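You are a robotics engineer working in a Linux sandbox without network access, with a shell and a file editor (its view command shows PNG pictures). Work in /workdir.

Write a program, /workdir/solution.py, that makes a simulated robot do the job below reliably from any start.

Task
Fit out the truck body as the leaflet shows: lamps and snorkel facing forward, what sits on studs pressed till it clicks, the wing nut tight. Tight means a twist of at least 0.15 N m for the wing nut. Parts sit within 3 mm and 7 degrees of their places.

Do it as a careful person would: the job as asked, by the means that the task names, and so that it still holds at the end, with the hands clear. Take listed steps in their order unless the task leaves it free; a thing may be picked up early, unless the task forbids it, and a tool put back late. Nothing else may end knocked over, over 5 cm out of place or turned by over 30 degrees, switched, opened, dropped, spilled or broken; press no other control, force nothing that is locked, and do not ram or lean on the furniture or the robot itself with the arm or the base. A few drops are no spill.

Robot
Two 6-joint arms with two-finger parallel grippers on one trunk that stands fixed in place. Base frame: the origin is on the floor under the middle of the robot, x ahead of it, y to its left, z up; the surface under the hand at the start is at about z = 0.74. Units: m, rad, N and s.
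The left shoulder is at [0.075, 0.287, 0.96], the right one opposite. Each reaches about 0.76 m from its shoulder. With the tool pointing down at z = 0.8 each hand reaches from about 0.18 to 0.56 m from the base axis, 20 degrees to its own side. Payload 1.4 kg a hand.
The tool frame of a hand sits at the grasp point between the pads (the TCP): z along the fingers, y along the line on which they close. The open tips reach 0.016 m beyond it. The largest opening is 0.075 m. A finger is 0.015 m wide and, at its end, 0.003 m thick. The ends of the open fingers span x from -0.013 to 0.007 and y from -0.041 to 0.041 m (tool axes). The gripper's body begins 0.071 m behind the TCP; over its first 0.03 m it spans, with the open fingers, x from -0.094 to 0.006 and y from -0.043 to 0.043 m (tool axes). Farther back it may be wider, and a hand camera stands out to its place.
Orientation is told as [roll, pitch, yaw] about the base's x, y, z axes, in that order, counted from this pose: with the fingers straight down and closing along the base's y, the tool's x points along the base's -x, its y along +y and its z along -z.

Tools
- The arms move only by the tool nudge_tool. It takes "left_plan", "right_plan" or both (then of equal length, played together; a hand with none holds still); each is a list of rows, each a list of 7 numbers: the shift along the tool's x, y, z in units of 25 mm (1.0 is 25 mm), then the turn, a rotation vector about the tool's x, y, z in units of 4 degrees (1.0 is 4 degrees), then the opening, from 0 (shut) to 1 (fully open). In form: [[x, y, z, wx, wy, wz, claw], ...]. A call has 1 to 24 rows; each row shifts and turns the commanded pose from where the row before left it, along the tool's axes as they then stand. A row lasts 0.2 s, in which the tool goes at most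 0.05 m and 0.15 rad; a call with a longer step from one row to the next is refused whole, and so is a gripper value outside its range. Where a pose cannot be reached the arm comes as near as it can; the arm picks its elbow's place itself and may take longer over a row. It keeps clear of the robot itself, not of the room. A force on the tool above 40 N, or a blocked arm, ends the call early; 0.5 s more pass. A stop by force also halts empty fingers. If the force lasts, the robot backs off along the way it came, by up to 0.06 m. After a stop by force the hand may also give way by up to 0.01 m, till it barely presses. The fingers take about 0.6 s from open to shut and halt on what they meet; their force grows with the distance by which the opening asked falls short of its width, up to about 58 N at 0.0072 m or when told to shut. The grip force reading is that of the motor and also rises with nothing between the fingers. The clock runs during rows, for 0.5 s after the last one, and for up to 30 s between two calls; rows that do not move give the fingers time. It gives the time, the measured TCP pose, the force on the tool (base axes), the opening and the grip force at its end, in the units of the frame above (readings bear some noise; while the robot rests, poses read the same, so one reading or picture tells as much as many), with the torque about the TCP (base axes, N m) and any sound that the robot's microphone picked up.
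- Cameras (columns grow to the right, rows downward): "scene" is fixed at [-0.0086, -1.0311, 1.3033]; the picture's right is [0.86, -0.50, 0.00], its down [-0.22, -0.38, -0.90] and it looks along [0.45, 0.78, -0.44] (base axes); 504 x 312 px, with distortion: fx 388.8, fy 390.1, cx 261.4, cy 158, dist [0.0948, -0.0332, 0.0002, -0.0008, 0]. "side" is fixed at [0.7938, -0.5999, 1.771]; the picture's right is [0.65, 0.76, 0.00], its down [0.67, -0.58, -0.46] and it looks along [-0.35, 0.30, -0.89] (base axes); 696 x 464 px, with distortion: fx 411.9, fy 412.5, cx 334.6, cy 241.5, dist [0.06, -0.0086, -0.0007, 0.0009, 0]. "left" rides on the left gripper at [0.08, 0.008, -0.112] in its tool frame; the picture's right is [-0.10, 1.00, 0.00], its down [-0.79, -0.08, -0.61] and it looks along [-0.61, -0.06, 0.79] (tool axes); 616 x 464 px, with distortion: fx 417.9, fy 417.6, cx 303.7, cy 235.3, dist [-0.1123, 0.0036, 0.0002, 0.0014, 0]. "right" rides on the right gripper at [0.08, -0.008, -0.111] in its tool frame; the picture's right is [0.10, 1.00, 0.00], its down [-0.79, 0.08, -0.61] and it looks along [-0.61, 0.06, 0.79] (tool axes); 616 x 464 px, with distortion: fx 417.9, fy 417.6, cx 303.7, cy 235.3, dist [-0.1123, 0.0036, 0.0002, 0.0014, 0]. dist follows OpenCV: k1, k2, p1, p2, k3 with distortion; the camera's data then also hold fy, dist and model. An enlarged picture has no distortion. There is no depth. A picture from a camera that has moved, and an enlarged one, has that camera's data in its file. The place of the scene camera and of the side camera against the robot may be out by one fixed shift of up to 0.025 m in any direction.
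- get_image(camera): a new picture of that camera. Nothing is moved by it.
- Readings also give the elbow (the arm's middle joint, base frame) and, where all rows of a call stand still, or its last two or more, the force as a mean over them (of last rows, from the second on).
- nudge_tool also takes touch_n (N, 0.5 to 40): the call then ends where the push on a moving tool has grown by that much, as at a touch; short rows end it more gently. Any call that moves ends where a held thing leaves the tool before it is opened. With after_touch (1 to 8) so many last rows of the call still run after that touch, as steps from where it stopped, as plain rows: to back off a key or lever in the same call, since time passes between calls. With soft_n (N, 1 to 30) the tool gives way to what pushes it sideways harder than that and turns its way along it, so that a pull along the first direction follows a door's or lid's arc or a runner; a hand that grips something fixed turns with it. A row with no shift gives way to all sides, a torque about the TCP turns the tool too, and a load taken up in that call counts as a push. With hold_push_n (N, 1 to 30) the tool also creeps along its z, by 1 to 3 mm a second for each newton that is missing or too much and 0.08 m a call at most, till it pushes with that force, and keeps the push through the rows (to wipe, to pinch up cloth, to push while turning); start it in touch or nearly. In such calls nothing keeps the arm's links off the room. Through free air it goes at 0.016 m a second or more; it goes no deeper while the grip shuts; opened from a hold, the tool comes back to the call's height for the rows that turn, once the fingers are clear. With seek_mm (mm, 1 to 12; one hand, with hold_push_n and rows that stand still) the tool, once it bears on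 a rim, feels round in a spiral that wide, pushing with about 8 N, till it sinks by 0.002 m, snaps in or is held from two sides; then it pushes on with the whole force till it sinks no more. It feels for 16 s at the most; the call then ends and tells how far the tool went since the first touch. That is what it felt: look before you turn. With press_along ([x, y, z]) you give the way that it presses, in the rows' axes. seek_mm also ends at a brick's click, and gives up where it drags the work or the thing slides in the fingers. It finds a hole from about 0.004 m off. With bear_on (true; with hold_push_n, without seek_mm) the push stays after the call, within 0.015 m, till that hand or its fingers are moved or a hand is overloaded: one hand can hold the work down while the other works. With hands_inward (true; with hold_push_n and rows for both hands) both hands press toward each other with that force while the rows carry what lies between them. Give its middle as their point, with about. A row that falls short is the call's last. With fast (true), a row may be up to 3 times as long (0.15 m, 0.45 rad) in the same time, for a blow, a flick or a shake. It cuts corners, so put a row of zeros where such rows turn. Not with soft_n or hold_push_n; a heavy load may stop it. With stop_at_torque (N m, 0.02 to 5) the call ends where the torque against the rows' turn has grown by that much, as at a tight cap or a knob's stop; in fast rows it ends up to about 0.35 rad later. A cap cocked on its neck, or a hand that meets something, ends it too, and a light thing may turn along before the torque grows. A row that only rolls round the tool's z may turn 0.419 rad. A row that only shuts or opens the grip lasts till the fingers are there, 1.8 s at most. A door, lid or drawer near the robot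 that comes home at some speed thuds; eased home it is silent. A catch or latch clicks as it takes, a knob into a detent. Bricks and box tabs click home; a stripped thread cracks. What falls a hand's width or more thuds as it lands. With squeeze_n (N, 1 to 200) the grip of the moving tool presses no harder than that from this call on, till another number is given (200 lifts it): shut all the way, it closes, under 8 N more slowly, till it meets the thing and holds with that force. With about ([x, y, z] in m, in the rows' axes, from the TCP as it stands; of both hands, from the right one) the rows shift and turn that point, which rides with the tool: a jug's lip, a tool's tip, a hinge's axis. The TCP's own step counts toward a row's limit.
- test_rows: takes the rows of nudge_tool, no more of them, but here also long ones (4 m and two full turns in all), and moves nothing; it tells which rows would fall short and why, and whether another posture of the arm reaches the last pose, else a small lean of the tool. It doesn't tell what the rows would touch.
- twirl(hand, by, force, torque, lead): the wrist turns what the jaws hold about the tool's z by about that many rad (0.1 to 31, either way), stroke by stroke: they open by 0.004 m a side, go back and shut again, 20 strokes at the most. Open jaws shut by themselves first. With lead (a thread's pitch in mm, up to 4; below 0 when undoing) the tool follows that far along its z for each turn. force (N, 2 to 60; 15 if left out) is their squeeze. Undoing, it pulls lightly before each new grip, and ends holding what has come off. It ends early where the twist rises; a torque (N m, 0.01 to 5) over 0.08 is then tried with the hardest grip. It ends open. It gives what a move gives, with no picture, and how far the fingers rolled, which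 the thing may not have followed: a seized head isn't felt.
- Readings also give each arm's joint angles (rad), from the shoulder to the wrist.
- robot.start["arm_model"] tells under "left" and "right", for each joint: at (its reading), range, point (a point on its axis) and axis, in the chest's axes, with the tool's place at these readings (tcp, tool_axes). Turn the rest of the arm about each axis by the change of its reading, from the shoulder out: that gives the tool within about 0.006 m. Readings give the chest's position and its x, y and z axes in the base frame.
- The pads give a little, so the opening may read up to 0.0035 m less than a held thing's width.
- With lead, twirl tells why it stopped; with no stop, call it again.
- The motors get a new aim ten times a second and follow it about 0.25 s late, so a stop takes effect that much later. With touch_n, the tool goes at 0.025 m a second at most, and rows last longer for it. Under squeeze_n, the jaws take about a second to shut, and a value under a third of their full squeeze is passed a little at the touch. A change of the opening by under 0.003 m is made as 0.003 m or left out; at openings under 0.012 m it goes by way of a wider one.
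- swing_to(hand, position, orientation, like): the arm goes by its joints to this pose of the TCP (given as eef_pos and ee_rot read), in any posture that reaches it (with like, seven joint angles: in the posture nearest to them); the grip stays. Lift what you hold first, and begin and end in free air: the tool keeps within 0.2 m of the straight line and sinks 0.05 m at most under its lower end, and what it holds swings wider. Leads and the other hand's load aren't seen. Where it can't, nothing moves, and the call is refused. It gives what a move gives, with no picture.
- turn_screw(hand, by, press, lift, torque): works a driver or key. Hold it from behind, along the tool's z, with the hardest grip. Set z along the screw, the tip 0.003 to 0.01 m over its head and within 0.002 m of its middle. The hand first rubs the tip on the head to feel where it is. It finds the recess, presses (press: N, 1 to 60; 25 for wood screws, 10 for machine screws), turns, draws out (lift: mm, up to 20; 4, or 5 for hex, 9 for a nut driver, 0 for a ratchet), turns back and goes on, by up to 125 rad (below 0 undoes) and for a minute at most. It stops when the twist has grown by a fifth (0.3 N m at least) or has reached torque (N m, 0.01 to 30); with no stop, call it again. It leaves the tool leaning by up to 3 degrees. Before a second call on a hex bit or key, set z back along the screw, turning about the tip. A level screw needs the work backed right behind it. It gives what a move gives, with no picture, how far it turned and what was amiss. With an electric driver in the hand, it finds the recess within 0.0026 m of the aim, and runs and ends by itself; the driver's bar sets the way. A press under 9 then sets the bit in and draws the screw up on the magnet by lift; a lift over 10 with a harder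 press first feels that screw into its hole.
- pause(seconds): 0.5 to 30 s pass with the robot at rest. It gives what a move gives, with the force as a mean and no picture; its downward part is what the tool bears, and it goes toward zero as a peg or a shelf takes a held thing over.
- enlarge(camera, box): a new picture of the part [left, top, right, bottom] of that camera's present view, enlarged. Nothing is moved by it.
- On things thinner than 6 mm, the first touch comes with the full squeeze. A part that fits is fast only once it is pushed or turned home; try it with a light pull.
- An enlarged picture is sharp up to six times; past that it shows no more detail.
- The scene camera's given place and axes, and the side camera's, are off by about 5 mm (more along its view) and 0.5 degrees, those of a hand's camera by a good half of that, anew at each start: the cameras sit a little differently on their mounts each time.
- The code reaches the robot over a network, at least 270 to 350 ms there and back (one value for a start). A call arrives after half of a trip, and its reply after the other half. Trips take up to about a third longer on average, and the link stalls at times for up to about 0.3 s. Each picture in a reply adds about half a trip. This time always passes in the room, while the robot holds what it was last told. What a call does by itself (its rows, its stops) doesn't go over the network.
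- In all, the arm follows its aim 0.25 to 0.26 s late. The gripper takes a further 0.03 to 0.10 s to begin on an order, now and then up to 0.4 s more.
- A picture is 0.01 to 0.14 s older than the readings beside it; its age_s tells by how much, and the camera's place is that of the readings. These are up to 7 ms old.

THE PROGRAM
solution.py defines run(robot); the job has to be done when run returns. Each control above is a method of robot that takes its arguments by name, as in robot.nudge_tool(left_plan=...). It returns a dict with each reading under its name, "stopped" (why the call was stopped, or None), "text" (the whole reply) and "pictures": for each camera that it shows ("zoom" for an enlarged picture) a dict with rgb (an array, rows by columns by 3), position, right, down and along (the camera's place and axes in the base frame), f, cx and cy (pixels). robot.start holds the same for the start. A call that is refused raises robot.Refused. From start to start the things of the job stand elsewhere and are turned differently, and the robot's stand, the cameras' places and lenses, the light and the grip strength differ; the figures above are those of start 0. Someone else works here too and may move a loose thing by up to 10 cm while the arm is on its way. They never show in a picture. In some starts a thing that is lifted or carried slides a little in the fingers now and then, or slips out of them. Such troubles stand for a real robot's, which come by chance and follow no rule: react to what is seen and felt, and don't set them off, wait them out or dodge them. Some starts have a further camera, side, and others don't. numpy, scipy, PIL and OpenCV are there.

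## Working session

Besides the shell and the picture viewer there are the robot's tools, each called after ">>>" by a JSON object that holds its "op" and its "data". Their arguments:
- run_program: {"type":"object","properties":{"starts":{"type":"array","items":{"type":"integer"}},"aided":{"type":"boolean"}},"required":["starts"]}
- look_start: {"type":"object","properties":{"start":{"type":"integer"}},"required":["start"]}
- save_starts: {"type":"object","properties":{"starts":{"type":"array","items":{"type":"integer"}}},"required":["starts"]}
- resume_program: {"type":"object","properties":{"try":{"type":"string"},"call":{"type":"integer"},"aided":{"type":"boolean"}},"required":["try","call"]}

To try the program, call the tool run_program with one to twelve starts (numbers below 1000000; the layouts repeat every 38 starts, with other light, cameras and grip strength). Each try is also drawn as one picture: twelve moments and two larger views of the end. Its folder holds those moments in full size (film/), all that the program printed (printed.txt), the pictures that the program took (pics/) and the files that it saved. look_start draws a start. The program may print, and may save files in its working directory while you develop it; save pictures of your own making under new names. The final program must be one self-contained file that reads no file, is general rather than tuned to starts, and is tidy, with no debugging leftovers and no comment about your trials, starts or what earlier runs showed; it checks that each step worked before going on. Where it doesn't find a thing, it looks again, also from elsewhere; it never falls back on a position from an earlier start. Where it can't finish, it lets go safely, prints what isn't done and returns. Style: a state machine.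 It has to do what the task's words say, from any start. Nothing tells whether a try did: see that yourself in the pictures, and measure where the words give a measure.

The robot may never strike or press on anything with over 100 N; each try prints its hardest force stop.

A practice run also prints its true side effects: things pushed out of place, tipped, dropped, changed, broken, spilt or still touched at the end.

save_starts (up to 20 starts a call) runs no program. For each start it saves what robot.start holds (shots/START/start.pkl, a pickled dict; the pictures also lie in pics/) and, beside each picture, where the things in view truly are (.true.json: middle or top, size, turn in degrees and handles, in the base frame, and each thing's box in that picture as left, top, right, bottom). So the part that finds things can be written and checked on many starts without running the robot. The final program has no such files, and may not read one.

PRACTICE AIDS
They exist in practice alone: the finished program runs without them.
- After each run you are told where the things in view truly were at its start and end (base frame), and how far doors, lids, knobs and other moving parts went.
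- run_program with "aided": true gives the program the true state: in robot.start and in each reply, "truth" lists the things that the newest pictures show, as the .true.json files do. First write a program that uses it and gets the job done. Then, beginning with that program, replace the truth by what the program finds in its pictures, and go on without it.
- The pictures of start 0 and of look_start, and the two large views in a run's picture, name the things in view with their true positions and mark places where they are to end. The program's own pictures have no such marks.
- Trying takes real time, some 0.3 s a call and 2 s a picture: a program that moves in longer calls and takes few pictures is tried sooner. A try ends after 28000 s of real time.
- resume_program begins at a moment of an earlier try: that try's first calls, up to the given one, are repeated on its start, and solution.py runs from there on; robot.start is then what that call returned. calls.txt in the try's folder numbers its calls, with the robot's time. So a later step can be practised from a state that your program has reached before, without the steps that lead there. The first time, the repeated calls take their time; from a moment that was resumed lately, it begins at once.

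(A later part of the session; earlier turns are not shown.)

```bash
cd /workdir; cat src/c_vision.py
```

```text
# ---------------------------------------------------------------- seeing

# paint: its colour when the table is mid grey, and how widely its lightness and its hue vary
PAINTS = {
    'table': ((140, 140, 140), 0.30, 0.030), 'tan': ((195, 165, 104), 0.40, 0.045), 'black': ((24, 24, 24), 0.42, 0.050),
    'glass': ((34, 40, 42), 0.50, 0.060), 'slate': ((58, 58, 60), 0.40, 0.035), 'bumper': ((76, 76, 78), 0.35, 0.035),
    'grey': ((85, 85, 85), 0.40, 0.035), 'steel': ((160, 160, 158), 0.60, 0.080), 'iron': ((60, 60, 60), 0.70, 0.060),
    'grille': ((45, 45, 45), 0.80, 0.060), 'white': ((205, 203, 195), 0.25, 0.035), 'hub': ((90, 90, 88), 0.90, 0.040),
    'yellow': ((220, 195, 70), 0.25, 0.100), 'orange': ((205, 100, 40), 0.40, 0.090), 'hole': ((60, 35, 18), 0.60, 0.200),
    'green': ((78, 92, 48), 0.45, 0.060), 'red': ((160, 36, 26), 0.50, 0.130), 'blue': ((24, 55, 135), 0.50, 0.110),
    'teal': ((36, 100, 92), 0.50, 0.110), 'brass': ((150, 112, 34), 0.55, 0.100), 'wood': ((135, 105, 62), 0.45, 0.060),
    'finger': ((42, 42, 41), 0.50, 0.040),
}
PAINT_INDEX = {name: k for k, name in enumerate(PAINTS)}


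def tone(rgb):
    """Log lightness and two hue coordinates."""
    total = rgb[..., 0] + rgb[..., 1] + rgb[..., 2] + 45
    return np.stack([np.log(total), (rgb[..., 0] - rgb[..., 1]) / total, (rgb[..., 1] - rgb[..., 2]) / total], -1)


PAINT_TONES = tone(np.array([paint[0] for paint in PAINTS.values()], np.float32))
PAINT_SPREADS = np.array([(light, hue, hue) for _, light, hue in PAINTS.values()], np.float32)


def likeness(tones, paint):
    """How well tones go with a paint, 0 to 1."""
    miss = (tones - PAINT_TONES[paint]) / PAINT_SPREADS[paint]
    return (1 + (miss[..., 0] ** 2 + miss[..., 1] ** 2 + miss[..., 2] ** 2) / 6) ** -3


def camera_pose(picture):
    u, _, v = np.linalg.svd(np.c_[picture['right'], picture['down'], picture['along']])
    return pose(u @ v, picture['position'])


class View:
    """A picture without distortion or colour cast."""

    def __init__(self, picture, gain=None):
        self.focus = np.array([picture['f'], picture.get('fy', picture['f'])], float)
        self.centre = np.array([picture['cx'], picture['cy']], float) - 0.5
        rgb = np.asarray(picture['rgb'], np.float32)
        self.size = np.array(rgb.shape[1::-1])
        if 'dist' in picture:
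            matrix = np.array([[self.focus[0], 0, self.centre[0]], [0, self.focus[1], self.centre[1]], [0, 0, 1]])
            maps = cv2.initUndistortRectifyMap(matrix, np.array(picture['dist'], float), None, matrix, tuple(self.size), cv2.CV_32FC1)
            rgb = cv2.remap(rgb, *maps, cv2.INTER_CUBIC, borderMode=cv2.BORDER_REPLICATE).clip(0, 255)
        self.gain = self.balance(rgb) if gain is None else gain
        self.rgb = rgb * self.gain.astype(np.float32)
        self.soft = cv2.GaussianBlur(self.rgb, (0, 0), 0.7)
        self.tones, self.likes = tone(self.soft), {}

    @staticmethod
    def balance(rgb):
        pixels = rgb[::4, ::4].reshape(-1, 3)
        tones = tone(pixels)
        grey = (np.abs(tones[:, 1:]).max(1) < 0.05) & (pixels[:, 1] > 85) & (pixels[:, 1] < 215)
        return 140 / np.median(pixels[grey], axis=0) if grey.mean() > 0.03 else np.ones(3)

    def pixels(self, points):
        return points[..., :2] / np.maximum(points[..., 2:], 1e-3) * self.focus + self.centre

    def rays(self, pixels):
        flat = (pixels - self.centre) / self.focus
        return unit(np.concatenate([flat, np.ones_like(flat[..., :1])], -1))

    def holds(self, pixels, border=3):
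        return ((pixels >= border) & (pixels <= self.size - 1 - border)).all(-1)

    def like(self, paint):
        if paint not in self.likes:
            self.likes[paint] = likeness(self.tones, paint)
        return self.likes[paint]

    def colours(self, pixels):
        grid = pixels.reshape(len(pixels), -1, 2).astype(np.float32)
        return cv2.remap(self.soft, grid, None, cv2.INTER_LINEAR, borderMode=cv2.BORDER_REPLICATE).reshape(*pixels.shape[:-1], 3)


def cast(scene, rays):
    """First hits of camera rays in a list of (shape, pose in the camera): distance, which shape, piece, paint, normal."""
    count = len(rays)
    depth, which, piece = np.full(count, np.inf), np.full(count, -1), np.full(count, -1)
    paint, normal = np.zeros(count, int), np.zeros((count, 3))
    for k, (shape, place) in enumerate(scene):
        middle = carry(place, shape.middle)
        along = rays @ middle
        near = np.flatnonzero((middle @ middle - along ** 2 < shape.radius ** 2) & (along > -shape.radius))
        if len(near):
            far, part, face = shape.cast(-place[:3, 3] @ place[:3, :3], rays[near] @ place[:3, :3])
            hit = far < depth[near]
            near = near[hit]
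            depth[near], which[near], piece[near], normal[near] = far[hit], k, part[hit], face[hit] @ place[:3, :3].T
            paint[near] = np.array([PAINT_INDEX[name] for name in shape.paints])[part[hit]]
    return depth, which, piece, paint, normal


def pixel_slopes(view, place, points, normals):
    seen = carry(place, points)
    scaled = normals * view.focus / seen[:, 2:]
    push = np.c_[scaled, -(scaled * seen[:, :2]).sum(1) / seen[:, 2]] @ place[:3, :3]
    return np.c_[push, np.cross(points, push)]


class Outline:
    """Points along the edges of one shape of a scene that the camera should see, with the paints to both sides."""

    def __init__(self, view, scene, index, most=400):
        shape, place = scene[index]
        eye = -place[:3, 3] @ place[:3, :3]
        ends = shape.corners[shape.ends]
        facing = (shape.sides * (eye - ends[:, :1])).sum(2) > 0
        edges = np.flatnonzero((facing[:, 0] != facing[:, 1]) | (facing.all(1) & shape.crease))
        seen = carry(place, ends[edges])
        lengths = norm(seen[:, 1] - seen[:, 0], axis=1) * view.focus[0] / np.maximum(seen[..., 2].mean(1), 0.05)
        total = np.r_[0, np.cumsum(lengths)]
        spots = np.arange(1, total[-1], max(2.0, total[-1] / 20000))
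        row = np.searchsorted(total, spots) - 1
        share = (spots - total[row]) / lengths[row]
        points = seen[row, 0] + share[:, None] * (seen[row, 1] - seen[row, 0])
        keep = np.flatnonzero((points[:, 2] > 0.02) & view.holds(view.pixels(points), 5))
        self.spacing = 2.0 * max(1, len(keep) // (2 * most))
        keep = keep[::int(self.spacing / 2)]
        row, share, points = row[keep], share[keep], points[keep]
        edge, pixels = edges[row], view.pixels(points)
        along = view.pixels(points + 1e-4 * unit(seen[row, 1] - seen[row, 0])) - pixels
        normals = unit(np.c_[along[:, 1], -along[:, 0]])
        outward = view.pixels(points + 1e-4 * shape.sides[edge].sum(1) @ place[:3, :3].T) - pixels
        normals *= np.where((normals * outward).sum(1) < 0, -1, 1)[:, None]
        rays = view.rays(np.vstack([pixels - 0.3 * normals, pixels + 1.5 * normals]))
        depth, which, piece, paint, face = (np.reshape(value, (2, len(keep)) + value.shape[1:]) for value in cast(scene, rays))
        distance = norm(points, axis=1)
        own = (which[0] == index) & (piece[0] == shape.piece[edge]) & (depth[0] > distance - 0.012)
        flush = (paint[0] == paint[1]) & ((face[0] * face[1]).sum(1) > 0.9) & (np.abs(depth[1] - distance) < 0.003)
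        hidden = (depth[1] < distance - 0.004) & ((which[1] != index) | (paint[1] != paint[0]) & (depth[1] < distance - 0.012))
        keep = np.flatnonzero(own & ~flush & ~hidden)
        self.edge, self.share, self.pixels, self.normals = edge[keep], share[keep], pixels[keep], normals[keep]
        self.points = carry(inv(place), points[keep])
        self.inner, self.outer = paint[0, keep], paint[1, keep]
        self.piece, self.open = shape.piece[self.edge], which[1, keep] < 0
        spread = np.hypot(PAINT_SPREADS[self.inner], PAINT_SPREADS[self.outer])
        self.contrast = np.clip(norm((PAINT_TONES[self.inner] - PAINT_TONES[self.outer]) / spread, axis=1) / 1.5, 0.25, 1)

    def __len__(self):
        return len(self.edge)

    def slopes(self, view, place):
        """Pixels along the normals, and their change with a small step of the shape in its own axes."""
        moved = ((view.pixels(carry(place, self.points)) - self.pixels) * self.normals).sum(1)
        return moved, pixel_slopes(view, place, self.points, self.normals)

    def evidence(self, near, inside, outside, which=slice(None)):
        """How much the colours right at a spot and a little to both sides speak for each point's edge."""
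        inner, outer = self.inner[which, None], self.outer[which, None]
        jump = norm(near[1] - near[0], axis=-1) / (12 + 0.035 * (near[0] + near[1]).sum(-1))
        inside, outside = tone(inside), tone(outside)
        right = (likeness(inside, inner) + 0.02) * (likeness(outside, outer) + 0.12)
        wrong = (likeness(outside, inner) + 0.02) * (likeness(inside, outer) + 0.12)
        return jump ** 2 / (jump ** 2 + 0.12) * np.sqrt(right) * np.minimum(1, 2 * right / (right + wrong)), jump

    def candidates(self, view, reach, count=3):
        """The likeliest edges along each normal: their offsets in pixels and their weights."""
        steps = np.arange(-reach - 3, reach + 4)
        spots = self.pixels[:, None] + steps[:, None] * self.normals[:, None]
        along = np.c_[-self.normals[:, 1], self.normals[:, 0]][:, None]
        colours = (view.colours(spots) + view.colours(spots + along) + view.colours(spots - along)) / 3
        width = len(steps)
        score, _ = self.evidence((colours[:, 2:-4], colours[:, 4:-2]), colours[:, 1:-5], colours[:, 5:-1])
        rise = norm(colours[:, 2:] - colours[:, :-2], axis=-1)
        before, at, after = (rise[:, k:width - 6 + k] for k in (1, 2, 3))
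        score = score * (at >= before) * (at > after) * view.holds(spots[:, 3:-3])
        best = np.argsort(-score, axis=1)[:, :count]
        exact = steps[3:-3] + 0.5 * (after - before) / np.maximum(2 * at - before - after, 1e-3)
        return np.take_along_axis(exact.clip(-reach - 1, reach + 1), best, 1), np.take_along_axis(score, best, 1)

    def contrasts(self, view, places, width, most=120):
        """For many poses at once: how far the paints lie on their proper sides of the outline, -1 to 1."""
        picked = np.flatnonzero(self.inner != self.outer)
        picked = picked[::max(1, len(picked) // most)]
        points = np.einsum('nij,mj->mni', places[:, :3, :3], self.points[picked]) + places[:, :3, 3]
        pixels = view.pixels(points).astype(np.float32)
        total = np.zeros(len(places))
        for inner, outer in set(zip(self.inner[picked], self.outer[picked])):
            rows = np.flatnonzero((self.inner[picked] == inner) & (self.outer[picked] == outer))
            for side in SIDES:
                spots = pixels[rows] - (side * width * self.normals[picked[rows], None]).astype(np.float32)
                own, other = (cv2.remap(view.like(paint), spots, None, cv2.INTER_NEAREST, borderMode=cv2.BORDER_REPLICATE)
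                              for paint in (inner, outer))
                total += side * self.contrast[picked[rows]] @ (own / (own + other + 0.05))
        return total / max(self.contrast[picked].sum(), 1)


def poses_of(steps):
    matrices = np.tile(np.eye(4), (len(steps), 1, 1))
    matrices[:, :3, :3], matrices[:, :3, 3] = Rotation.from_rotvec(steps[:, 3:]).as_matrix(), steps[:, :3]
    return matrices


def root(covariance):
    values, vectors = np.linalg.eigh(covariance)
    return vectors * np.sqrt(values.clip(0))


def search(view, scene, index, spread, effort=1.0):
    """The pose within a given spread (a covariance in the shape's axes) at which its paints show best, and its score."""
    shape, place = scene[index]
    outline = Outline(view, scene, index, 150)
    if len(outline) < 8:
        return place, 0.0
    slopes = outline.slopes(view, place)[1]
    pull, stiffness, basis = slopes.T @ slopes / len(outline), inv(spread), root(spread)
    ranges = np.sqrt(np.linalg.eigvalsh(basis.T @ pull @ basis).clip(0))
    width = np.clip(min(ranges.max(), 0.15 * shape.radius * view.focus[0] / max(carry(place, shape.middle)[2], 0.1)), 2.0, 8.0 / effort)
    random = np.random.default_rng(0)
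    steps = 1.3 * random.normal(size=(int(np.clip(6 * np.maximum(1, 3 * ranges / width).prod(), 100, 8000 * effort)), 6)) @ basis.T
    steps[0] = 0
    while True:
        scores = outline.contrasts(view, place @ poses_of(steps), width)
        order = np.argsort(0.003 * (steps @ stiffness * steps).sum(1) - scores)[:12]
        if width < 1.8 / effort:
            return place @ pose_of(steps[order[0]]), scores[order[0]]
        jitter = random.normal(size=(12, 20, 6)) @ root(inv(stiffness + 4 * pull / width ** 2)).T
        jitter[:, 0] = 0
        steps, width = (steps[order, None] + jitter).reshape(-1, 6), width * 0.8


class Match:
    """The pose of one shape of a scene that fits the edges in a view, starting from a guess."""

    def __init__(self, view, scene, index, spread, guess=None, reaches=(7, 4, 3)):
        shape, expected = scene[index]
        self.place = expected if guess is None else guess
        self.quality, self.length, self.surprise = 0.0, 0.0, 0.0
        stiffness, scene = inv(spread), list(scene)
        scale = view.focus[0] / max(carry(self.place, shape.middle)[2], 0.1)
        noise = np.hypot(0.4, 0.15 * MM * scale)
        for reach in reaches:
            scene[index] = (shape, self.place)
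            self.outline = outline = Outline(view, scene, index)
            if len(outline) < 8:
                self.quality = self.length = 0.0
                return
            reach = int(reach * max(1, noise / 0.7))
            offsets, weights = outline.candidates(view, reach)
            shared = max(1.0, 4 * MM * scale / outline.spacing)
            for sigma in np.geomspace(max(reach / 2.5, 1.5 * noise), 1.5 * noise, 5):
                moved, slopes = outline.slopes(view, self.place)
                misses = offsets - moved[:, None]
                likes = weights * np.exp(-0.5 * (misses / sigma) ** 2)
                shares = likes / (likes.sum(1, keepdims=True) + 0.08)
                self.trust = shares.sum(1) * outline.contrast / (noise ** 2 * shared)
                self.misses = (shares * misses).sum(1) / (shares.sum(1) + 1e-9)
                swell = self.trust @ slopes / (self.trust.sum() + 1 / (0.6 * noise) ** 2)  # all edges may seem to lie outward
                self.information = slopes.T * self.trust @ slopes - np.outer(swell, self.trust @ slopes)
                self.pull = slopes.T @ (self.trust * self.misses) - swell * (self.trust @ self.misses)
                back = step_of(inv(self.place) @ expected)
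                step = np.linalg.solve(self.information + stiffness, self.pull + stiffness @ back)
                self.place = self.place @ pose_of(step)
                self.pull, self.misses = self.pull - self.information @ step, self.misses - slopes @ step
            self.quality = shares.sum(1) @ outline.contrast / outline.contrast.sum()
            self.length = outline.contrast.sum() * outline.spacing / scale
            self.surprise = back @ stiffness @ back


PITCH = 0.05


def ridges(view):
    """Points on the faint bright lines that are printed on the table, and the directions across them."""
    light = cv2.GaussianBlur(view.tones[..., 0], (0, 0), 1.0)
    dx, dy, dxx, dxy, dyy = (cv2.Sobel(light, cv2.CV_32F, a, b) / scale for a, b, scale in ((1, 0, 8), (0, 1, 8), (2, 0, 4), (1, 1, 4), (0, 2, 4)))
    plain = (np.abs(view.tones[..., 1:]).max(-1) < 0.045) & (np.abs(light - PAINT_TONES[0, 0]) < 0.5) & (np.hypot(dx, dy) < 0.03)
    plain = cv2.erode(plain.astype(np.uint8), np.ones((7, 7), np.uint8), borderValue=0) > 0
    if plain.sum() < 2000:
        return np.zeros((0, 2)), np.zeros((0, 2))
    split = np.hypot((dxx - dyy) / 2, dxy)
    bend = split - (dxx + dyy) / 2
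    rows, columns = np.nonzero(plain & (bend > 6 * np.median(np.abs(dxx[plain]))) & (split > 0.35 * bend))
    angle = 0.5 * np.arctan2(-2 * dxy[rows, columns], (dyy - dxx)[rows, columns])
    across = np.c_[np.cos(angle), np.sin(angle)]
    offsets = across * ((across[:, 0] * dx[rows, columns] + across[:, 1] * dy[rows, columns]) / bend[rows, columns])[:, None]
    keep = np.flatnonzero(np.abs(offsets).max(1) < 0.55)
    keep = keep[::max(1, len(keep) // 1200)]
    return (np.c_[columns, rows] + offsets)[keep], across[keep]


def on_plane(place, rays):
    """Where camera rays meet the ground plane of a pose (or of each of many), in the axes of that pose."""
    turned, eye = rays @ place[..., :3, :3], -place[..., None, :3, 3] @ place[..., :3, :3]
    return eye - turned * eye[..., 2:] / np.minimum(turned[..., 2:], -0.02)


class GridMatch:
    """The pose of the table's printed grid in a view."""

    def __init__(self, view, expected, spread, hidden_by=()):
        self.place, self.quality, self.length = expected, 0.0, 0.0
        pixels, across = ridges(view)
        rays = view.rays(pixels)
        keep = (norm(carry(expected, on_plane(expected, rays)), axis=1) < 0.75) & (cast(hidden_by, rays)[1] < 0)
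        pixels, across, rays = pixels[keep], across[keep], rays[keep]
        if len(pixels) < 60:
            return
        ways = unit(on_plane(expected, view.rays(pixels + across[:, ::-1] * (1, -1))) - on_plane(expected, rays))
        if spread[5, 5] > 0.1:
            self.place = expected = expected @ pose(rot_z(np.angle(((ways[:, 0] + 1j * ways[:, 1]) ** 4).sum()) / 4))
            ways = unit(on_plane(expected, view.rays(pixels + across[:, ::-1] * (1, -1))) - on_plane(expected, rays))
        axes = (np.abs(ways[:, 0]) > np.abs(ways[:, 1])).astype(int)
        straight = np.abs(ways).max(1) > 0.94
        pixels, rays, axes = pixels[straight], rays[straight], axes[straight]
        if len(pixels) < 60:
            return
        self.place = self.lock(rays, axes, spread)
        stiffness, rows = inv(spread), np.arange(len(rays))
        for sigma in (4, 3, 2, 1.5, 1, 0.7, 0.7, 0.7):
            points = on_plane(self.place, rays)
            points[rows, axes] = np.round(points[rows, axes] / PITCH) * PITCH
            seen = carry(self.place, points)
            along = view.pixels(seen + 1e-4 * self.place[:3, :3].T[1 - axes]) - view.pixels(seen)
            normals = unit(along[:, ::-1] * (1, -1))
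            misses = ((pixels - view.pixels(seen)) * normals).sum(1)
            slopes = pixel_slopes(view, self.place, points, normals)
            shares = np.exp(-0.5 * (misses / sigma) ** 2)
            trust = shares / (0.4 ** 2 * max(6, shares.sum() / 60))
            self.information, self.pull = slopes.T * trust @ slopes, slopes.T @ (trust * misses)
            back = step_of(inv(self.place) @ expected)
            step = np.linalg.solve(self.information + stiffness, self.pull + stiffness @ back)
            self.place, self.pull = self.place @ pose_of(step), self.pull - self.information @ step
        self.quality, self.length, self.surprise = shares.mean(), shares.sum(), back @ stiffness @ back

    def lock(self, rays, axes, spread):
        """Tries poses till the points fall in step with the lines; of the equal shifts it takes the likeliest."""
        some = np.arange(0, len(rays), max(1, len(rays) // 200))
        eye = shift(inv(self.place)[:3, 3] * (1, 1, 0))
        local = adjoint(inv(eye)) @ spread @ adjoint(inv(eye)).T
        scales = np.minimum(np.sqrt(np.diag(local)), (0, 0, 0.02, 0.05, 0.05, 0.05))
        random, best = np.random.default_rng(0), np.zeros(6)
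        for count, share in ((500, 1.2), (150, 0.5), (100, 0.2)):
            steps = best + np.vstack([np.zeros(6), share * scales * random.normal(size=(count, 6))])
            places = self.place @ eye @ poses_of(steps) @ inv(eye)
            waves = np.exp(2j * np.pi / PITCH * on_plane(places, rays[some])[:, np.arange(len(some)), axes[some]])
            sums = np.stack([waves[:, axes[some] == axis].sum(1) for axis in (0, 1)], 1)
            k = np.abs(sums).sum(1).argmax()
            best = steps[k]
        options = [places[k] @ shift((*(np.angle(sums[k]) / (2 * np.pi) + cells) * PITCH, 0)) for cells in itertools.product((-1, 0, 1), repeat=2)]
        steps = np.array([step_of(inv(self.place) @ option) for option in options])
        return options[(np.linalg.solve(spread, steps.T).T * steps).sum(1).argmin()]
```

```bash
cd /workdir; cat src/d_arm.py src/f_world.py
```

```text
# ---------------------------------------------------------------- the arms (all functions take stacks of postures or poses)

HANDS = ('left', 'right')
SHOULDERS = {'left': np.array([0.06, 0.3, 0.96]), 'right': np.array([0.06, -0.3, 0.96])}
OFFSET, UPPER_ARM, FOREARM, BEND, WRIST = 0.02, 0.264, 0.25224, 0.2402, 0.074
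TOOL = np.array([0.0442, 0, 0.166])
DOWN = np.diag([-1.0, 1, -1])
LOWEST = np.array([-1.9, -1.536, 0.5, -1.536, 0.035, -2.059])
HIGHEST = np.array([1.9, 2.059, 3.054, 1.536, 3.107, 2.059])
STIFFNESS = np.array([80.0, 80, 80, 10, 10, 10])
OPEN = 0.075


def turns(axis, angles):
    matrices = np.zeros(np.shape(angles) + (3, 3))
    a, b = (axis + 1) % 3, (axis + 2) % 3
    matrices[..., axis, axis] = 1
    matrices[..., a, a] = matrices[..., b, b] = np.cos(angles)
    matrices[..., b, a], matrices[..., a, b] = np.sin(angles), -np.sin(angles)
    return matrices


def poses(rotations, positions):
    matrices = np.zeros(np.broadcast_shapes(np.shape(rotations)[:-2], np.shape(positions)[:-1]) + (4, 4))
    matrices[..., :3, :3], matrices[..., :3, 3], matrices[..., 3, 3] = rotations, positions, 1
    return matrices


def chain(hand, q):
    """A point on each joint's axis, the axes, and the tool's pose."""
    base = turns(2, q[..., 0])
    links = [base @ turns(1, angle) for angle in (q[..., 1], q[..., 1] + q[..., 2] - BEND, q[..., 1:4].sum(-1))]
    points = [SHOULDERS[hand] + OFFSET * base[..., 0]]
    for link, length in zip(links, (UPPER_ARM, FOREARM, WRIST)):
        points.append(points[-1] + length * link[..., 2])
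    tool = links[2] @ turns(0, q[..., 4] - np.pi / 2) @ turns(2, q[..., 5])
    points = [points[0] - OFFSET * base[..., 0]] + points + points[-1:]
    axes = [base[..., 2], base[..., 1], base[..., 1], base[..., 1], links[2][..., 0], tool[..., 2]]
    return np.stack(points, -2), np.stack(axes, -2), poses(tool, points[-1] + tool @ TOOL)


def forward(hand, q):
    return chain(hand, np.asarray(q, float))[2]


def jacobian(hand, q):
    """The tool's step in its own axes for a turn of each joint."""
    points, axes, tool = chain(hand, q)
    return np.hstack([np.cross(axes, tool[:3, 3] - points) @ tool[:3, :3], axes @ tool[:3, :3]]).T


def backward(hand, tool):
    """The posture for a tool pose, and how far its joints are from their limits (below 0: out of reach)."""
    wrist = tool[..., :3, 3] - tool[..., :3, :3] @ TOOL - SHOULDERS[hand]
    swivel = np.arctan2(wrist[..., 1], wrist[..., 0])
    local = turns(2, -swivel) @ tool[..., :3, :3]
    sway = np.arccos(local[..., 1, 2].clip(-1, 1))
    pitch = (np.arctan2(local[..., 0, 2], local[..., 2, 2]) + 1) % (2 * np.pi) - 1
    roll = np.arctan2(local[..., 1, 0], local[..., 1, 1])
    out = np.hypot(wrist[..., 0], wrist[..., 1]) - OFFSET - WRIST * np.sin(pitch)
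    up = wrist[..., 2] - WRIST * np.cos(pitch)
    cosine = (out ** 2 + up ** 2 - UPPER_ARM ** 2 - FOREARM ** 2) / (2 * UPPER_ARM * FOREARM)
    elbow = np.arccos(cosine.clip(-1, 1))
    lean = np.arctan2(out, up) - np.arctan2(FOREARM * np.sin(elbow), UPPER_ARM + FOREARM * np.cos(elbow))
    q = np.stack([swivel, lean, elbow + BEND, pitch - lean - elbow - BEND, sway, roll], -1)
    return q, slack(q)


def slack(q):
    return np.minimum(q - LOWEST, HIGHEST - q).min(-1)


def read_pose(reply, hand):
    return pose(Rotation.from_euler('xyz', reply[hand + '_ee_rot']).as_matrix() @ DOWN, reply[hand + '_eef_pos'])


# ---------------------------------------------------------------- keeping clear

def finger_balls():
    """Points all over the finger on the tool's +y side."""
    ribs = np.array([(16, -6.2, 2.9, 2.4), (-8, -25, 6.6, 5.2), (-32, -41, 16, 9), (-52, -64, 24, 14), (-62, -94, 26, 16)]).T
    heights = np.array([16, 12, 8, 3, -2, -8, -16, -24, -32, -42, -52, -62, -74])
    backs, thick, thin = (np.interp(-heights, -ribs[0], row) for row in ribs[1:])
    return MM * np.array([(5.8 + share * (back - 5.8), outer * (a + share * (b - a)), z, 0)
                          for z, back, a, b in zip(heights, backs, thick, thin) for share in (0, 0.5, 1) for outer in (0, 1)])


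FINGER_BALLS = finger_balls()
PALM_BALLS = MM * np.array([(x, y, -82, 13) for x in (-83, -64, -44, -24, -5) for y in (-36, -12, 12, 36)] +
                           [(-44, 0, z, 32) for z in (-110, -135, -165)] + [(-85, y, -108, 22) for y in (-14, 14)] +
                           [(87, 0, -121, 24), (58, 0, -131, 14), (34, 0, -128, 14), (10, 0, -120, 16)])


def hand_balls(opening):
    fingers = FINGER_BALLS + (0, opening / 2, 0, 0)
    return np.vstack([fingers, fingers * (1, -1, 1, 1), PALM_BALLS])


def link_balls(hand, q):
    """Balls along the arm from the middle of the upper arm to the wrist."""
    points, axes, _ = chain(hand, q)
    spots = [points[..., k, :] + share * (points[..., k + 1, :] - points[..., k, :])
             for k, shares in ((1, (0.6, 0.8, 1)), (2, (0.2, 0.4, 0.6, 0.8, 1)), (3, (0.5, 1))) for share in shares]
    spots = np.stack(spots + [points[..., 4, :] - 0.035 * axes[..., 4, :]], -2)
    return np.concatenate([spots, np.full(spots.shape[:-1] + (1,), 0.042)], -1)


def placed(tools, balls):
    """Balls that ride on each of a stack of poses."""
    spots = balls[:, :3] @ np.swapaxes(tools[..., :3, :3], -1, -2) + tools[..., None, :3, 3]
    return np.concatenate([spots, np.broadcast_to(balls[:, 3:], spots.shape[:-1] + (1,))], -1)


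class Solid(Shape):
    """A shape with a table of distances from its surface, and with points that stand for that surface."""

    def __init__(self, pieces):
        super().__init__(pieces)
        self.step = step = np.clip(self.radius / 100, 0.7 * MM, 2 * MM if len(pieces) > 9 else 6 * MM)
        self.origin = self.corners.min(0) - 5 * step
        size = np.ceil((self.corners.max(0) - self.origin) / step).astype(int) + 6
        near = np.full(size, np.inf, np.float32)
        for hull in self.hulls:
            low, high = (((end - self.origin) / step).astype(int) for end in (hull.corners.min(0), hull.corners.max(0)))
            cell = tuple(slice(a - 3, b + 5) for a, b in zip(low, high))
            x, y, z = (self.origin[k] + step * index.astype(np.float32) for k, index in enumerate(np.ogrid[cell]))
            near[cell] = np.minimum(near[cell], functools.reduce(np.maximum, (a * x + b * y + d + c * z for a, b, c, d in hull.planes)))
        far = step * ndimage.distance_transform_edt(near > step / 2)
        self.field = np.where(far > 2 * step, far, np.minimum(near, far + step / 2)).astype(np.float32)
        cloud = np.vstack([self.corners, self.origin + step * np.argwhere(np.abs(near) < step / 2)[::7]])
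        cloud = cloud[self.distance(cloud) > -step]
        chosen, spread = [], norm(cloud - self.middle, axis=1)
        for _ in range(int(np.clip(self.radius / MM * 1.5, 50, 300))):
            chosen.append(cloud[spread.argmax()])
            spread = np.minimum(spread, norm(cloud - chosen[-1], axis=1))
        self.balls = np.c_[chosen, np.zeros(len(chosen))]

    def distance(self, points):
        index = (points - self.origin) / self.step
        inside = index.clip(0, np.array(self.field.shape) - 1)
        beyond = self.step * norm(index - inside, axis=1)
        value = ndimage.map_coordinates(self.field, inside.T, order=1)
        return np.where(beyond > 0, np.hypot(value, beyond), value)


def clearance(balls, obstacles, floor=TABLE_Z, enough=0.04):
    """For each set of balls, its least distance from the table and from a list of (solid, pose)."""
    least = np.minimum(balls[..., 2] - balls[..., 3] - floor, enough)
    spots, radii, least = balls[..., :3].reshape(-1, 3), balls[..., 3].ravel(), least.ravel()
    for solid, place in obstacles:
        corners = carry(place, solid.corners)
        reach = enough + radii.max(initial=0)
        low, high = corners.min(0) - reach, corners.max(0) + reach
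        near = np.flatnonzero((spots[:, 2] < high[2]) & (spots[:, 1] > low[1]) & (spots[:, 1] < high[1]))
        near = near[(spots[near, 0] > low[0]) & (spots[near, 0] < high[0])]
        if len(near):
            least[near] = np.minimum(least[near], solid.distance(carry(inv(place), spots[near])) - radii[near])
    return least.reshape(balls.shape[:-1]).min(-1)


# ---------------------------------------------------------------- what is where: one Kalman filter over arms, cameras and things

PALM = Shape(palm())
FINGERS = [Shape([(corners * (1, side, 1), paint, edges) for corners, paint, edges in finger()]) for side in SIDES]


def spread_of(position, angle):
    """A covariance from standard deviations in mm and degrees."""
    return np.diag(np.r_[np.broadcast_to(position, 3) * MM, np.broadcast_to(angle, 3) * DEG] ** 2)


def spread_about(place, point, position, angle):
    """The same for turns about a point and along the world's axes, told in the axes of a pose."""
    change = adjoint(inv(place) @ shift(point))
    return change @ spread_of(position, angle) @ change.T


class Frame:
    """An uncertain pose that rides on a parent: an arm, another frame, or the world (None)."""

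    def __init__(self, world, parent, local, spread):
        self.parent, self.local, self.slots = parent, local, world.claim(self, spread)

    def correct(self, step):
        self.local = self.local @ pose_of(step)

    @property
    def pose(self):
        return self.local if self.parent is None else self.parent.pose @ self.local

    def slopes(self, size):
        slopes = np.zeros((6, size)) if self.parent is None else adjoint(inv(self.local)) @ self.parent.slopes(size)
        slopes[:, self.slots] += np.eye(6)
        return slopes


class Thing(Frame):
    def __init__(self, world, name, local, spread):
        super().__init__(world, None, local, spread)
        self.name, self.kind, self.solid = name, KINDS[name], KINDS[name].solid
        self.home, self.done = local, False
        world.things.append(self)

    @property
    def middle(self):
        return carry(self.pose, self.solid.middle)

    def rides_on(self, frame):
        return self is frame or self.parent is frame or (isinstance(self.parent, Thing) and self.parent.rides_on(frame))


class Camera(Frame):
    def __init__(self, world, name, picture, arm):
        self.name, self.gain, self.lens = name, None, {key: picture[key] for key in ('f', 'cx', 'cy')}
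        self.size = np.array(np.shape(picture['rgb'])[1::-1])
        self.given = camera_pose(picture) if arm is None else inv(arm.read) @ camera_pose(picture)
        super().__init__(world, arm, self.given, spread_of(16, 0.6) if arm is None else spread_of(2.5, 0.3))

    def view(self, picture):
        view = View(picture, self.gain)
        view.camera, self.gain = self, view.gain
        view.offset = inv(self.given if self.parent is None else self.parent.read @ self.given) @ camera_pose(picture)
        return view

    def pixels(self, points):
        return points[..., :2] / np.maximum(points[..., 2:], 1e-3) * self.lens['f'] + (self.lens['cx'], self.lens['cy'])


class Arm:
    """An arm's readings, and how its tool truly lies off them: by joint offsets, play, a tilt, a shift and a wandering rest."""
    DOUBTS = np.r_[0.012, 0.012, 0.02, 0.03, 0.03, 0.03, [0.0015] * 6, [0.004] * 3, [0.018] * 3, [0.0013] * 3, [0.004] * 3]

    def __init__(self, world, hand, reply):
        self.hand, self.errors, self.slots = hand, np.zeros(len(self.DOUBTS)), world.claim(self, np.diag(self.DOUBTS ** 2))
        self.q, self.play = backward(hand, read_pose(reply, hand))[0], np.zeros(6)
        self.aim, self.ways, self.opening, self.held, self.adrift = self.q, np.zeros(6), OPEN, None, True
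        self.note(reply)

    def note(self, reply):
        """Takes in the readings and tells how far the joints went."""
        self.read, self.width = read_pose(reply, self.hand), reply[self.hand + '_width']
        self.force = np.array(reply.get(self.hand + '_mean force', reply[self.hand + '_ft_force']))
        self.moment = np.array(reply[self.hand + '_moment'])
        before, self.q = self.q, backward(self.hand, self.read)[0]
        self.play = (self.play + (self.q - before) / 0.002).clip(-1, 1)
        return norm(self.q - before)

    def correct(self, step):
        self.errors = self.errors + step

    def effects(self, q):
        """The tool's pose as read, and the shift and turn (world axes) that each error gives it."""
        points, axes, tool = chain(self.hand, q)
        joints = np.concatenate([np.cross(axes, tool[..., None, :3, 3] - points), axes], -1)
        plain = np.broadcast_to(np.eye(6), joints.shape)
        return tool, np.concatenate([joints, joints * self.play[:, None], plain, plain], -2)

    def tool(self, q):
        tool, effects = self.effects(q)
        return displaced(tool, self.errors @ effects)

    def posture(self, tool):
        """The readings at which the tool truly has this pose, and their distance from the joints' limits."""
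        q, margin = backward(self.hand, tool)
        for _ in range(3):
            q, margin = backward(self.hand, displaced(tool, -self.errors @ self.effects(q)[1]))
        return q, margin

    @property
    def pose(self):
        return self.tool(self.q)

    def slopes(self, size):
        slopes = np.zeros((6, size))
        slopes[:, self.slots] = adjoint(pose(self.pose[:3, :3].T)) @ self.effects(self.q)[1].T
        return slopes

    def balls(self):
        return np.vstack([placed(self.pose, hand_balls(self.width)), link_balls(self.hand, self.q)])


def displaced(tools, steps):
    spins = Rotation.from_rotvec(steps[..., 3:].reshape(-1, 3)).as_matrix().reshape(steps.shape[:-1] + (3, 3))
    return poses(spins @ tools[..., :3, :3], tools[..., :3, 3] + steps[..., :3])


class World:
    def __init__(self, start):
        self.spread, self.owners, self.things = np.zeros((0, 0)), [], []
        self.arms = {hand: Arm(self, hand, start) for hand in HANDS}
        self.cameras = {name: Camera(self, name, picture, self.arms.get(name)) for name, picture in start['pictures'].items()}
        self.grid = None

    def claim(self, owner, spread):
        first = len(self.spread)
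        self.spread = block_diag(self.spread, spread)
        self.owners.append(owner)
        return slice(first, len(self.spread))

    def note(self, reply):
        for arm in self.arms.values():
            kept, rest = np.exp(-arm.note(reply) / 0.6), slice(arm.slots.stop - 6, arm.slots.stop)
            arm.errors[-6:] *= kept
            self.spread[rest] *= kept
            self.spread[:, rest] *= kept
            self.spread[rest, rest] += (1 - kept ** 2) * np.diag(arm.DOUBTS[-6:] ** 2)

    def doubt(self, frame, spread):
        self.spread[frame.slots, frame.slots] += spread

    def put(self, frame, parent, local, spread):
        """Forgets what was known of a frame and places it anew."""
        frame.parent, frame.local = parent, local
        self.spread[frame.slots], self.spread[:, frame.slots] = 0, 0
        self.doubt(frame, spread)

    def between(self, base, frame):
        """The pose of a frame in another, and its slopes with all that is uncertain."""
        size = len(self.spread)
        if base is None:
            return frame.pose, frame.slopes(size)
        place = inv(base.pose) @ frame.pose
        return place, frame.slopes(size) - adjoint(inv(place)) @ base.slopes(size)

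    def spread_between(self, base, frame):
        slopes = self.between(base, frame)[1]
        return slopes @ self.spread @ slopes.T

    def hand_over(self, frame, parent):
        """Lets a frame ride on another parent from now on."""
        frame.local, slopes = self.between(parent, frame)
        frame.parent = parent
        self.spread[frame.slots] = slopes @ self.spread
        self.spread[:, frame.slots] = self.spread @ slopes.T

    def fuse(self, base, frame, measured, information, pull=np.zeros(6)):
        """Takes in a measurement of a frame's pose in another."""
        total = np.zeros(len(self.spread))
        for _ in range(3):
            place, slopes = self.between(base, frame)
            shared = self.spread @ slopes.T
            gain = shared @ inv(np.eye(6) + information @ slopes @ shared)
            step = gain @ (information @ (slopes @ total - step_of(inv(measured) @ place)) + pull) - total
            total += step
            for owner in self.owners:
                owner.correct(step[owner.slots])
        self.spread -= gain @ information @ shared.T
        self.spread = (self.spread + self.spread.T) / 2

    def obstacles(self, *left_out):
        solids = [(thing.solid, thing.pose) for thing in self.things if not any(thing.rides_on(frame) for frame in left_out)]
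        return solids + [(KINDS['stand'].solid, np.eye(4))]

    def named(self, name):
        return [thing for thing in self.things if thing.name == name]

    # -------- pictures

    def scene(self, eye):
        """The things, then each hand's palm and two fingers, as a camera at this pose has them."""
        scene = [(thing.solid, thing.pose) for thing in self.things]
        for arm in self.arms.values():
            tool = arm.pose
            scene += [(PALM, tool)] + [(shape, tool @ shift(side * Y * arm.width / 2)) for shape, side in zip(FINGERS, SIDES)]
        return [(shape, inv(eye) @ place) for shape, place in scene]

    def accept(self, view, frame, match, floor, offset=np.eye(4)):
        """Fuses a match in a view, allowing for the faults of the model."""
        soften, change = inv(np.eye(6) + match.information @ floor), adjoint(inv(offset))
        self.fuse(view.camera, frame, view.offset @ match.place @ inv(offset),
                  change.T @ soften @ match.information @ change, change.T @ soften @ match.pull)

    def see_grid(self, view):
        eye, floor = view.camera.pose @ view.offset, spread_of(0.2, 0.03)
        if self.grid is None:
            match = GridMatch(view, inv(eye) @ shift((0.45, 0, TABLE_Z)), spread_of((300, 300, 15), (4, 4, 30)), self.scene(eye))
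            if match.quality < 0.5 or match.length < 100:
                return False
            found = eye @ match.place
            self.grid = Frame(self, None, pose(rot_z(vector_of(found[:3, :3])[2]), (*found[:2, 3], TABLE_Z)), spread_of((100, 100, 0), (0, 0, 20)))
        else:
            spread = self.spread_between(view.camera, self.grid) + spread_of(0.5, 0.1)
            match = GridMatch(view, inv(eye) @ self.grid.pose, spread, self.scene(eye))
            log('   grid', view.camera.name, match.quality, match.length, getattr(match, 'surprise', 0))  # dev
            if match.quality < 0.5 or match.length < 80 or match.surprise > 35:
                return False
            if max(spread[0, 0], spread[1, 1]) > (0.2 * PITCH) ** 2:  # one line may be taken for the next
                floor = spread_of((500, 500, 0.2), 0.03)
        self.accept(view, self.grid, match, floor)
        return True

    def see_fingers(self, view):
        """Sets a hand's camera right against the fingers that it shows."""
        arm = view.camera.parent
        for k, side in enumerate(SIDES):
            scene, offset = self.scene(view.camera.pose @ view.offset), shift(side * Y * arm.width / 2)
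            index, change = len(self.things) + 3 * HANDS.index(arm.hand) + 1 + k, adjoint(inv(offset))
            spread = change @ self.spread_between(view.camera, arm) @ change.T + spread_of(0.3, 0.2)
            match = Match(view, scene, index, spread, search(view, scene, index, spread)[0])
            log('   finger', arm.hand, match.quality, match.length, match.surprise)  # dev
            if match.quality > 0.4 and match.surprise < 30:
                self.accept(view, arm, match, spread_of(0.4, 0.3), offset)

    def see(self, view, thing, least=0.45):
        """Looks for a thing where it should be: True if it is there, False if not, None if it is out of sight."""
        scene, index = self.scene(view.camera.pose @ view.offset), self.things.index(thing)
        outline = Outline(view, scene, index, 150)
        if len(outline) < 12:
            return None
        floor = spread_about(np.eye(4), thing.solid.middle, 0.15, np.hypot(0.05, 0.15 * MM / thing.solid.radius / DEG))
        spread = self.spread_between(view.camera, thing) + floor
        slopes = outline.slopes(view, scene[index][1])[1]
        wide = np.einsum('ni,ij,nj->n', slopes, spread, slopes).mean() > 2.5 ** 2
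        match = Match(view, scene, index, spread, search(view, scene, index, spread)[0] if wide else None)
        log('   see', view.camera.name, thing.name, 'wide' * int(wide), match.quality, match.length / MM, match.surprise, step_of(inv(scene[index][1]) @ match.place) * UNITS)  # dev
        if match.length < min(1.2 * thing.solid.radius, 0.1):
            return None
        if match.quality < least or match.surprise > 30:
            return False
        self.accept(view, thing, match, floor)
        return True
```

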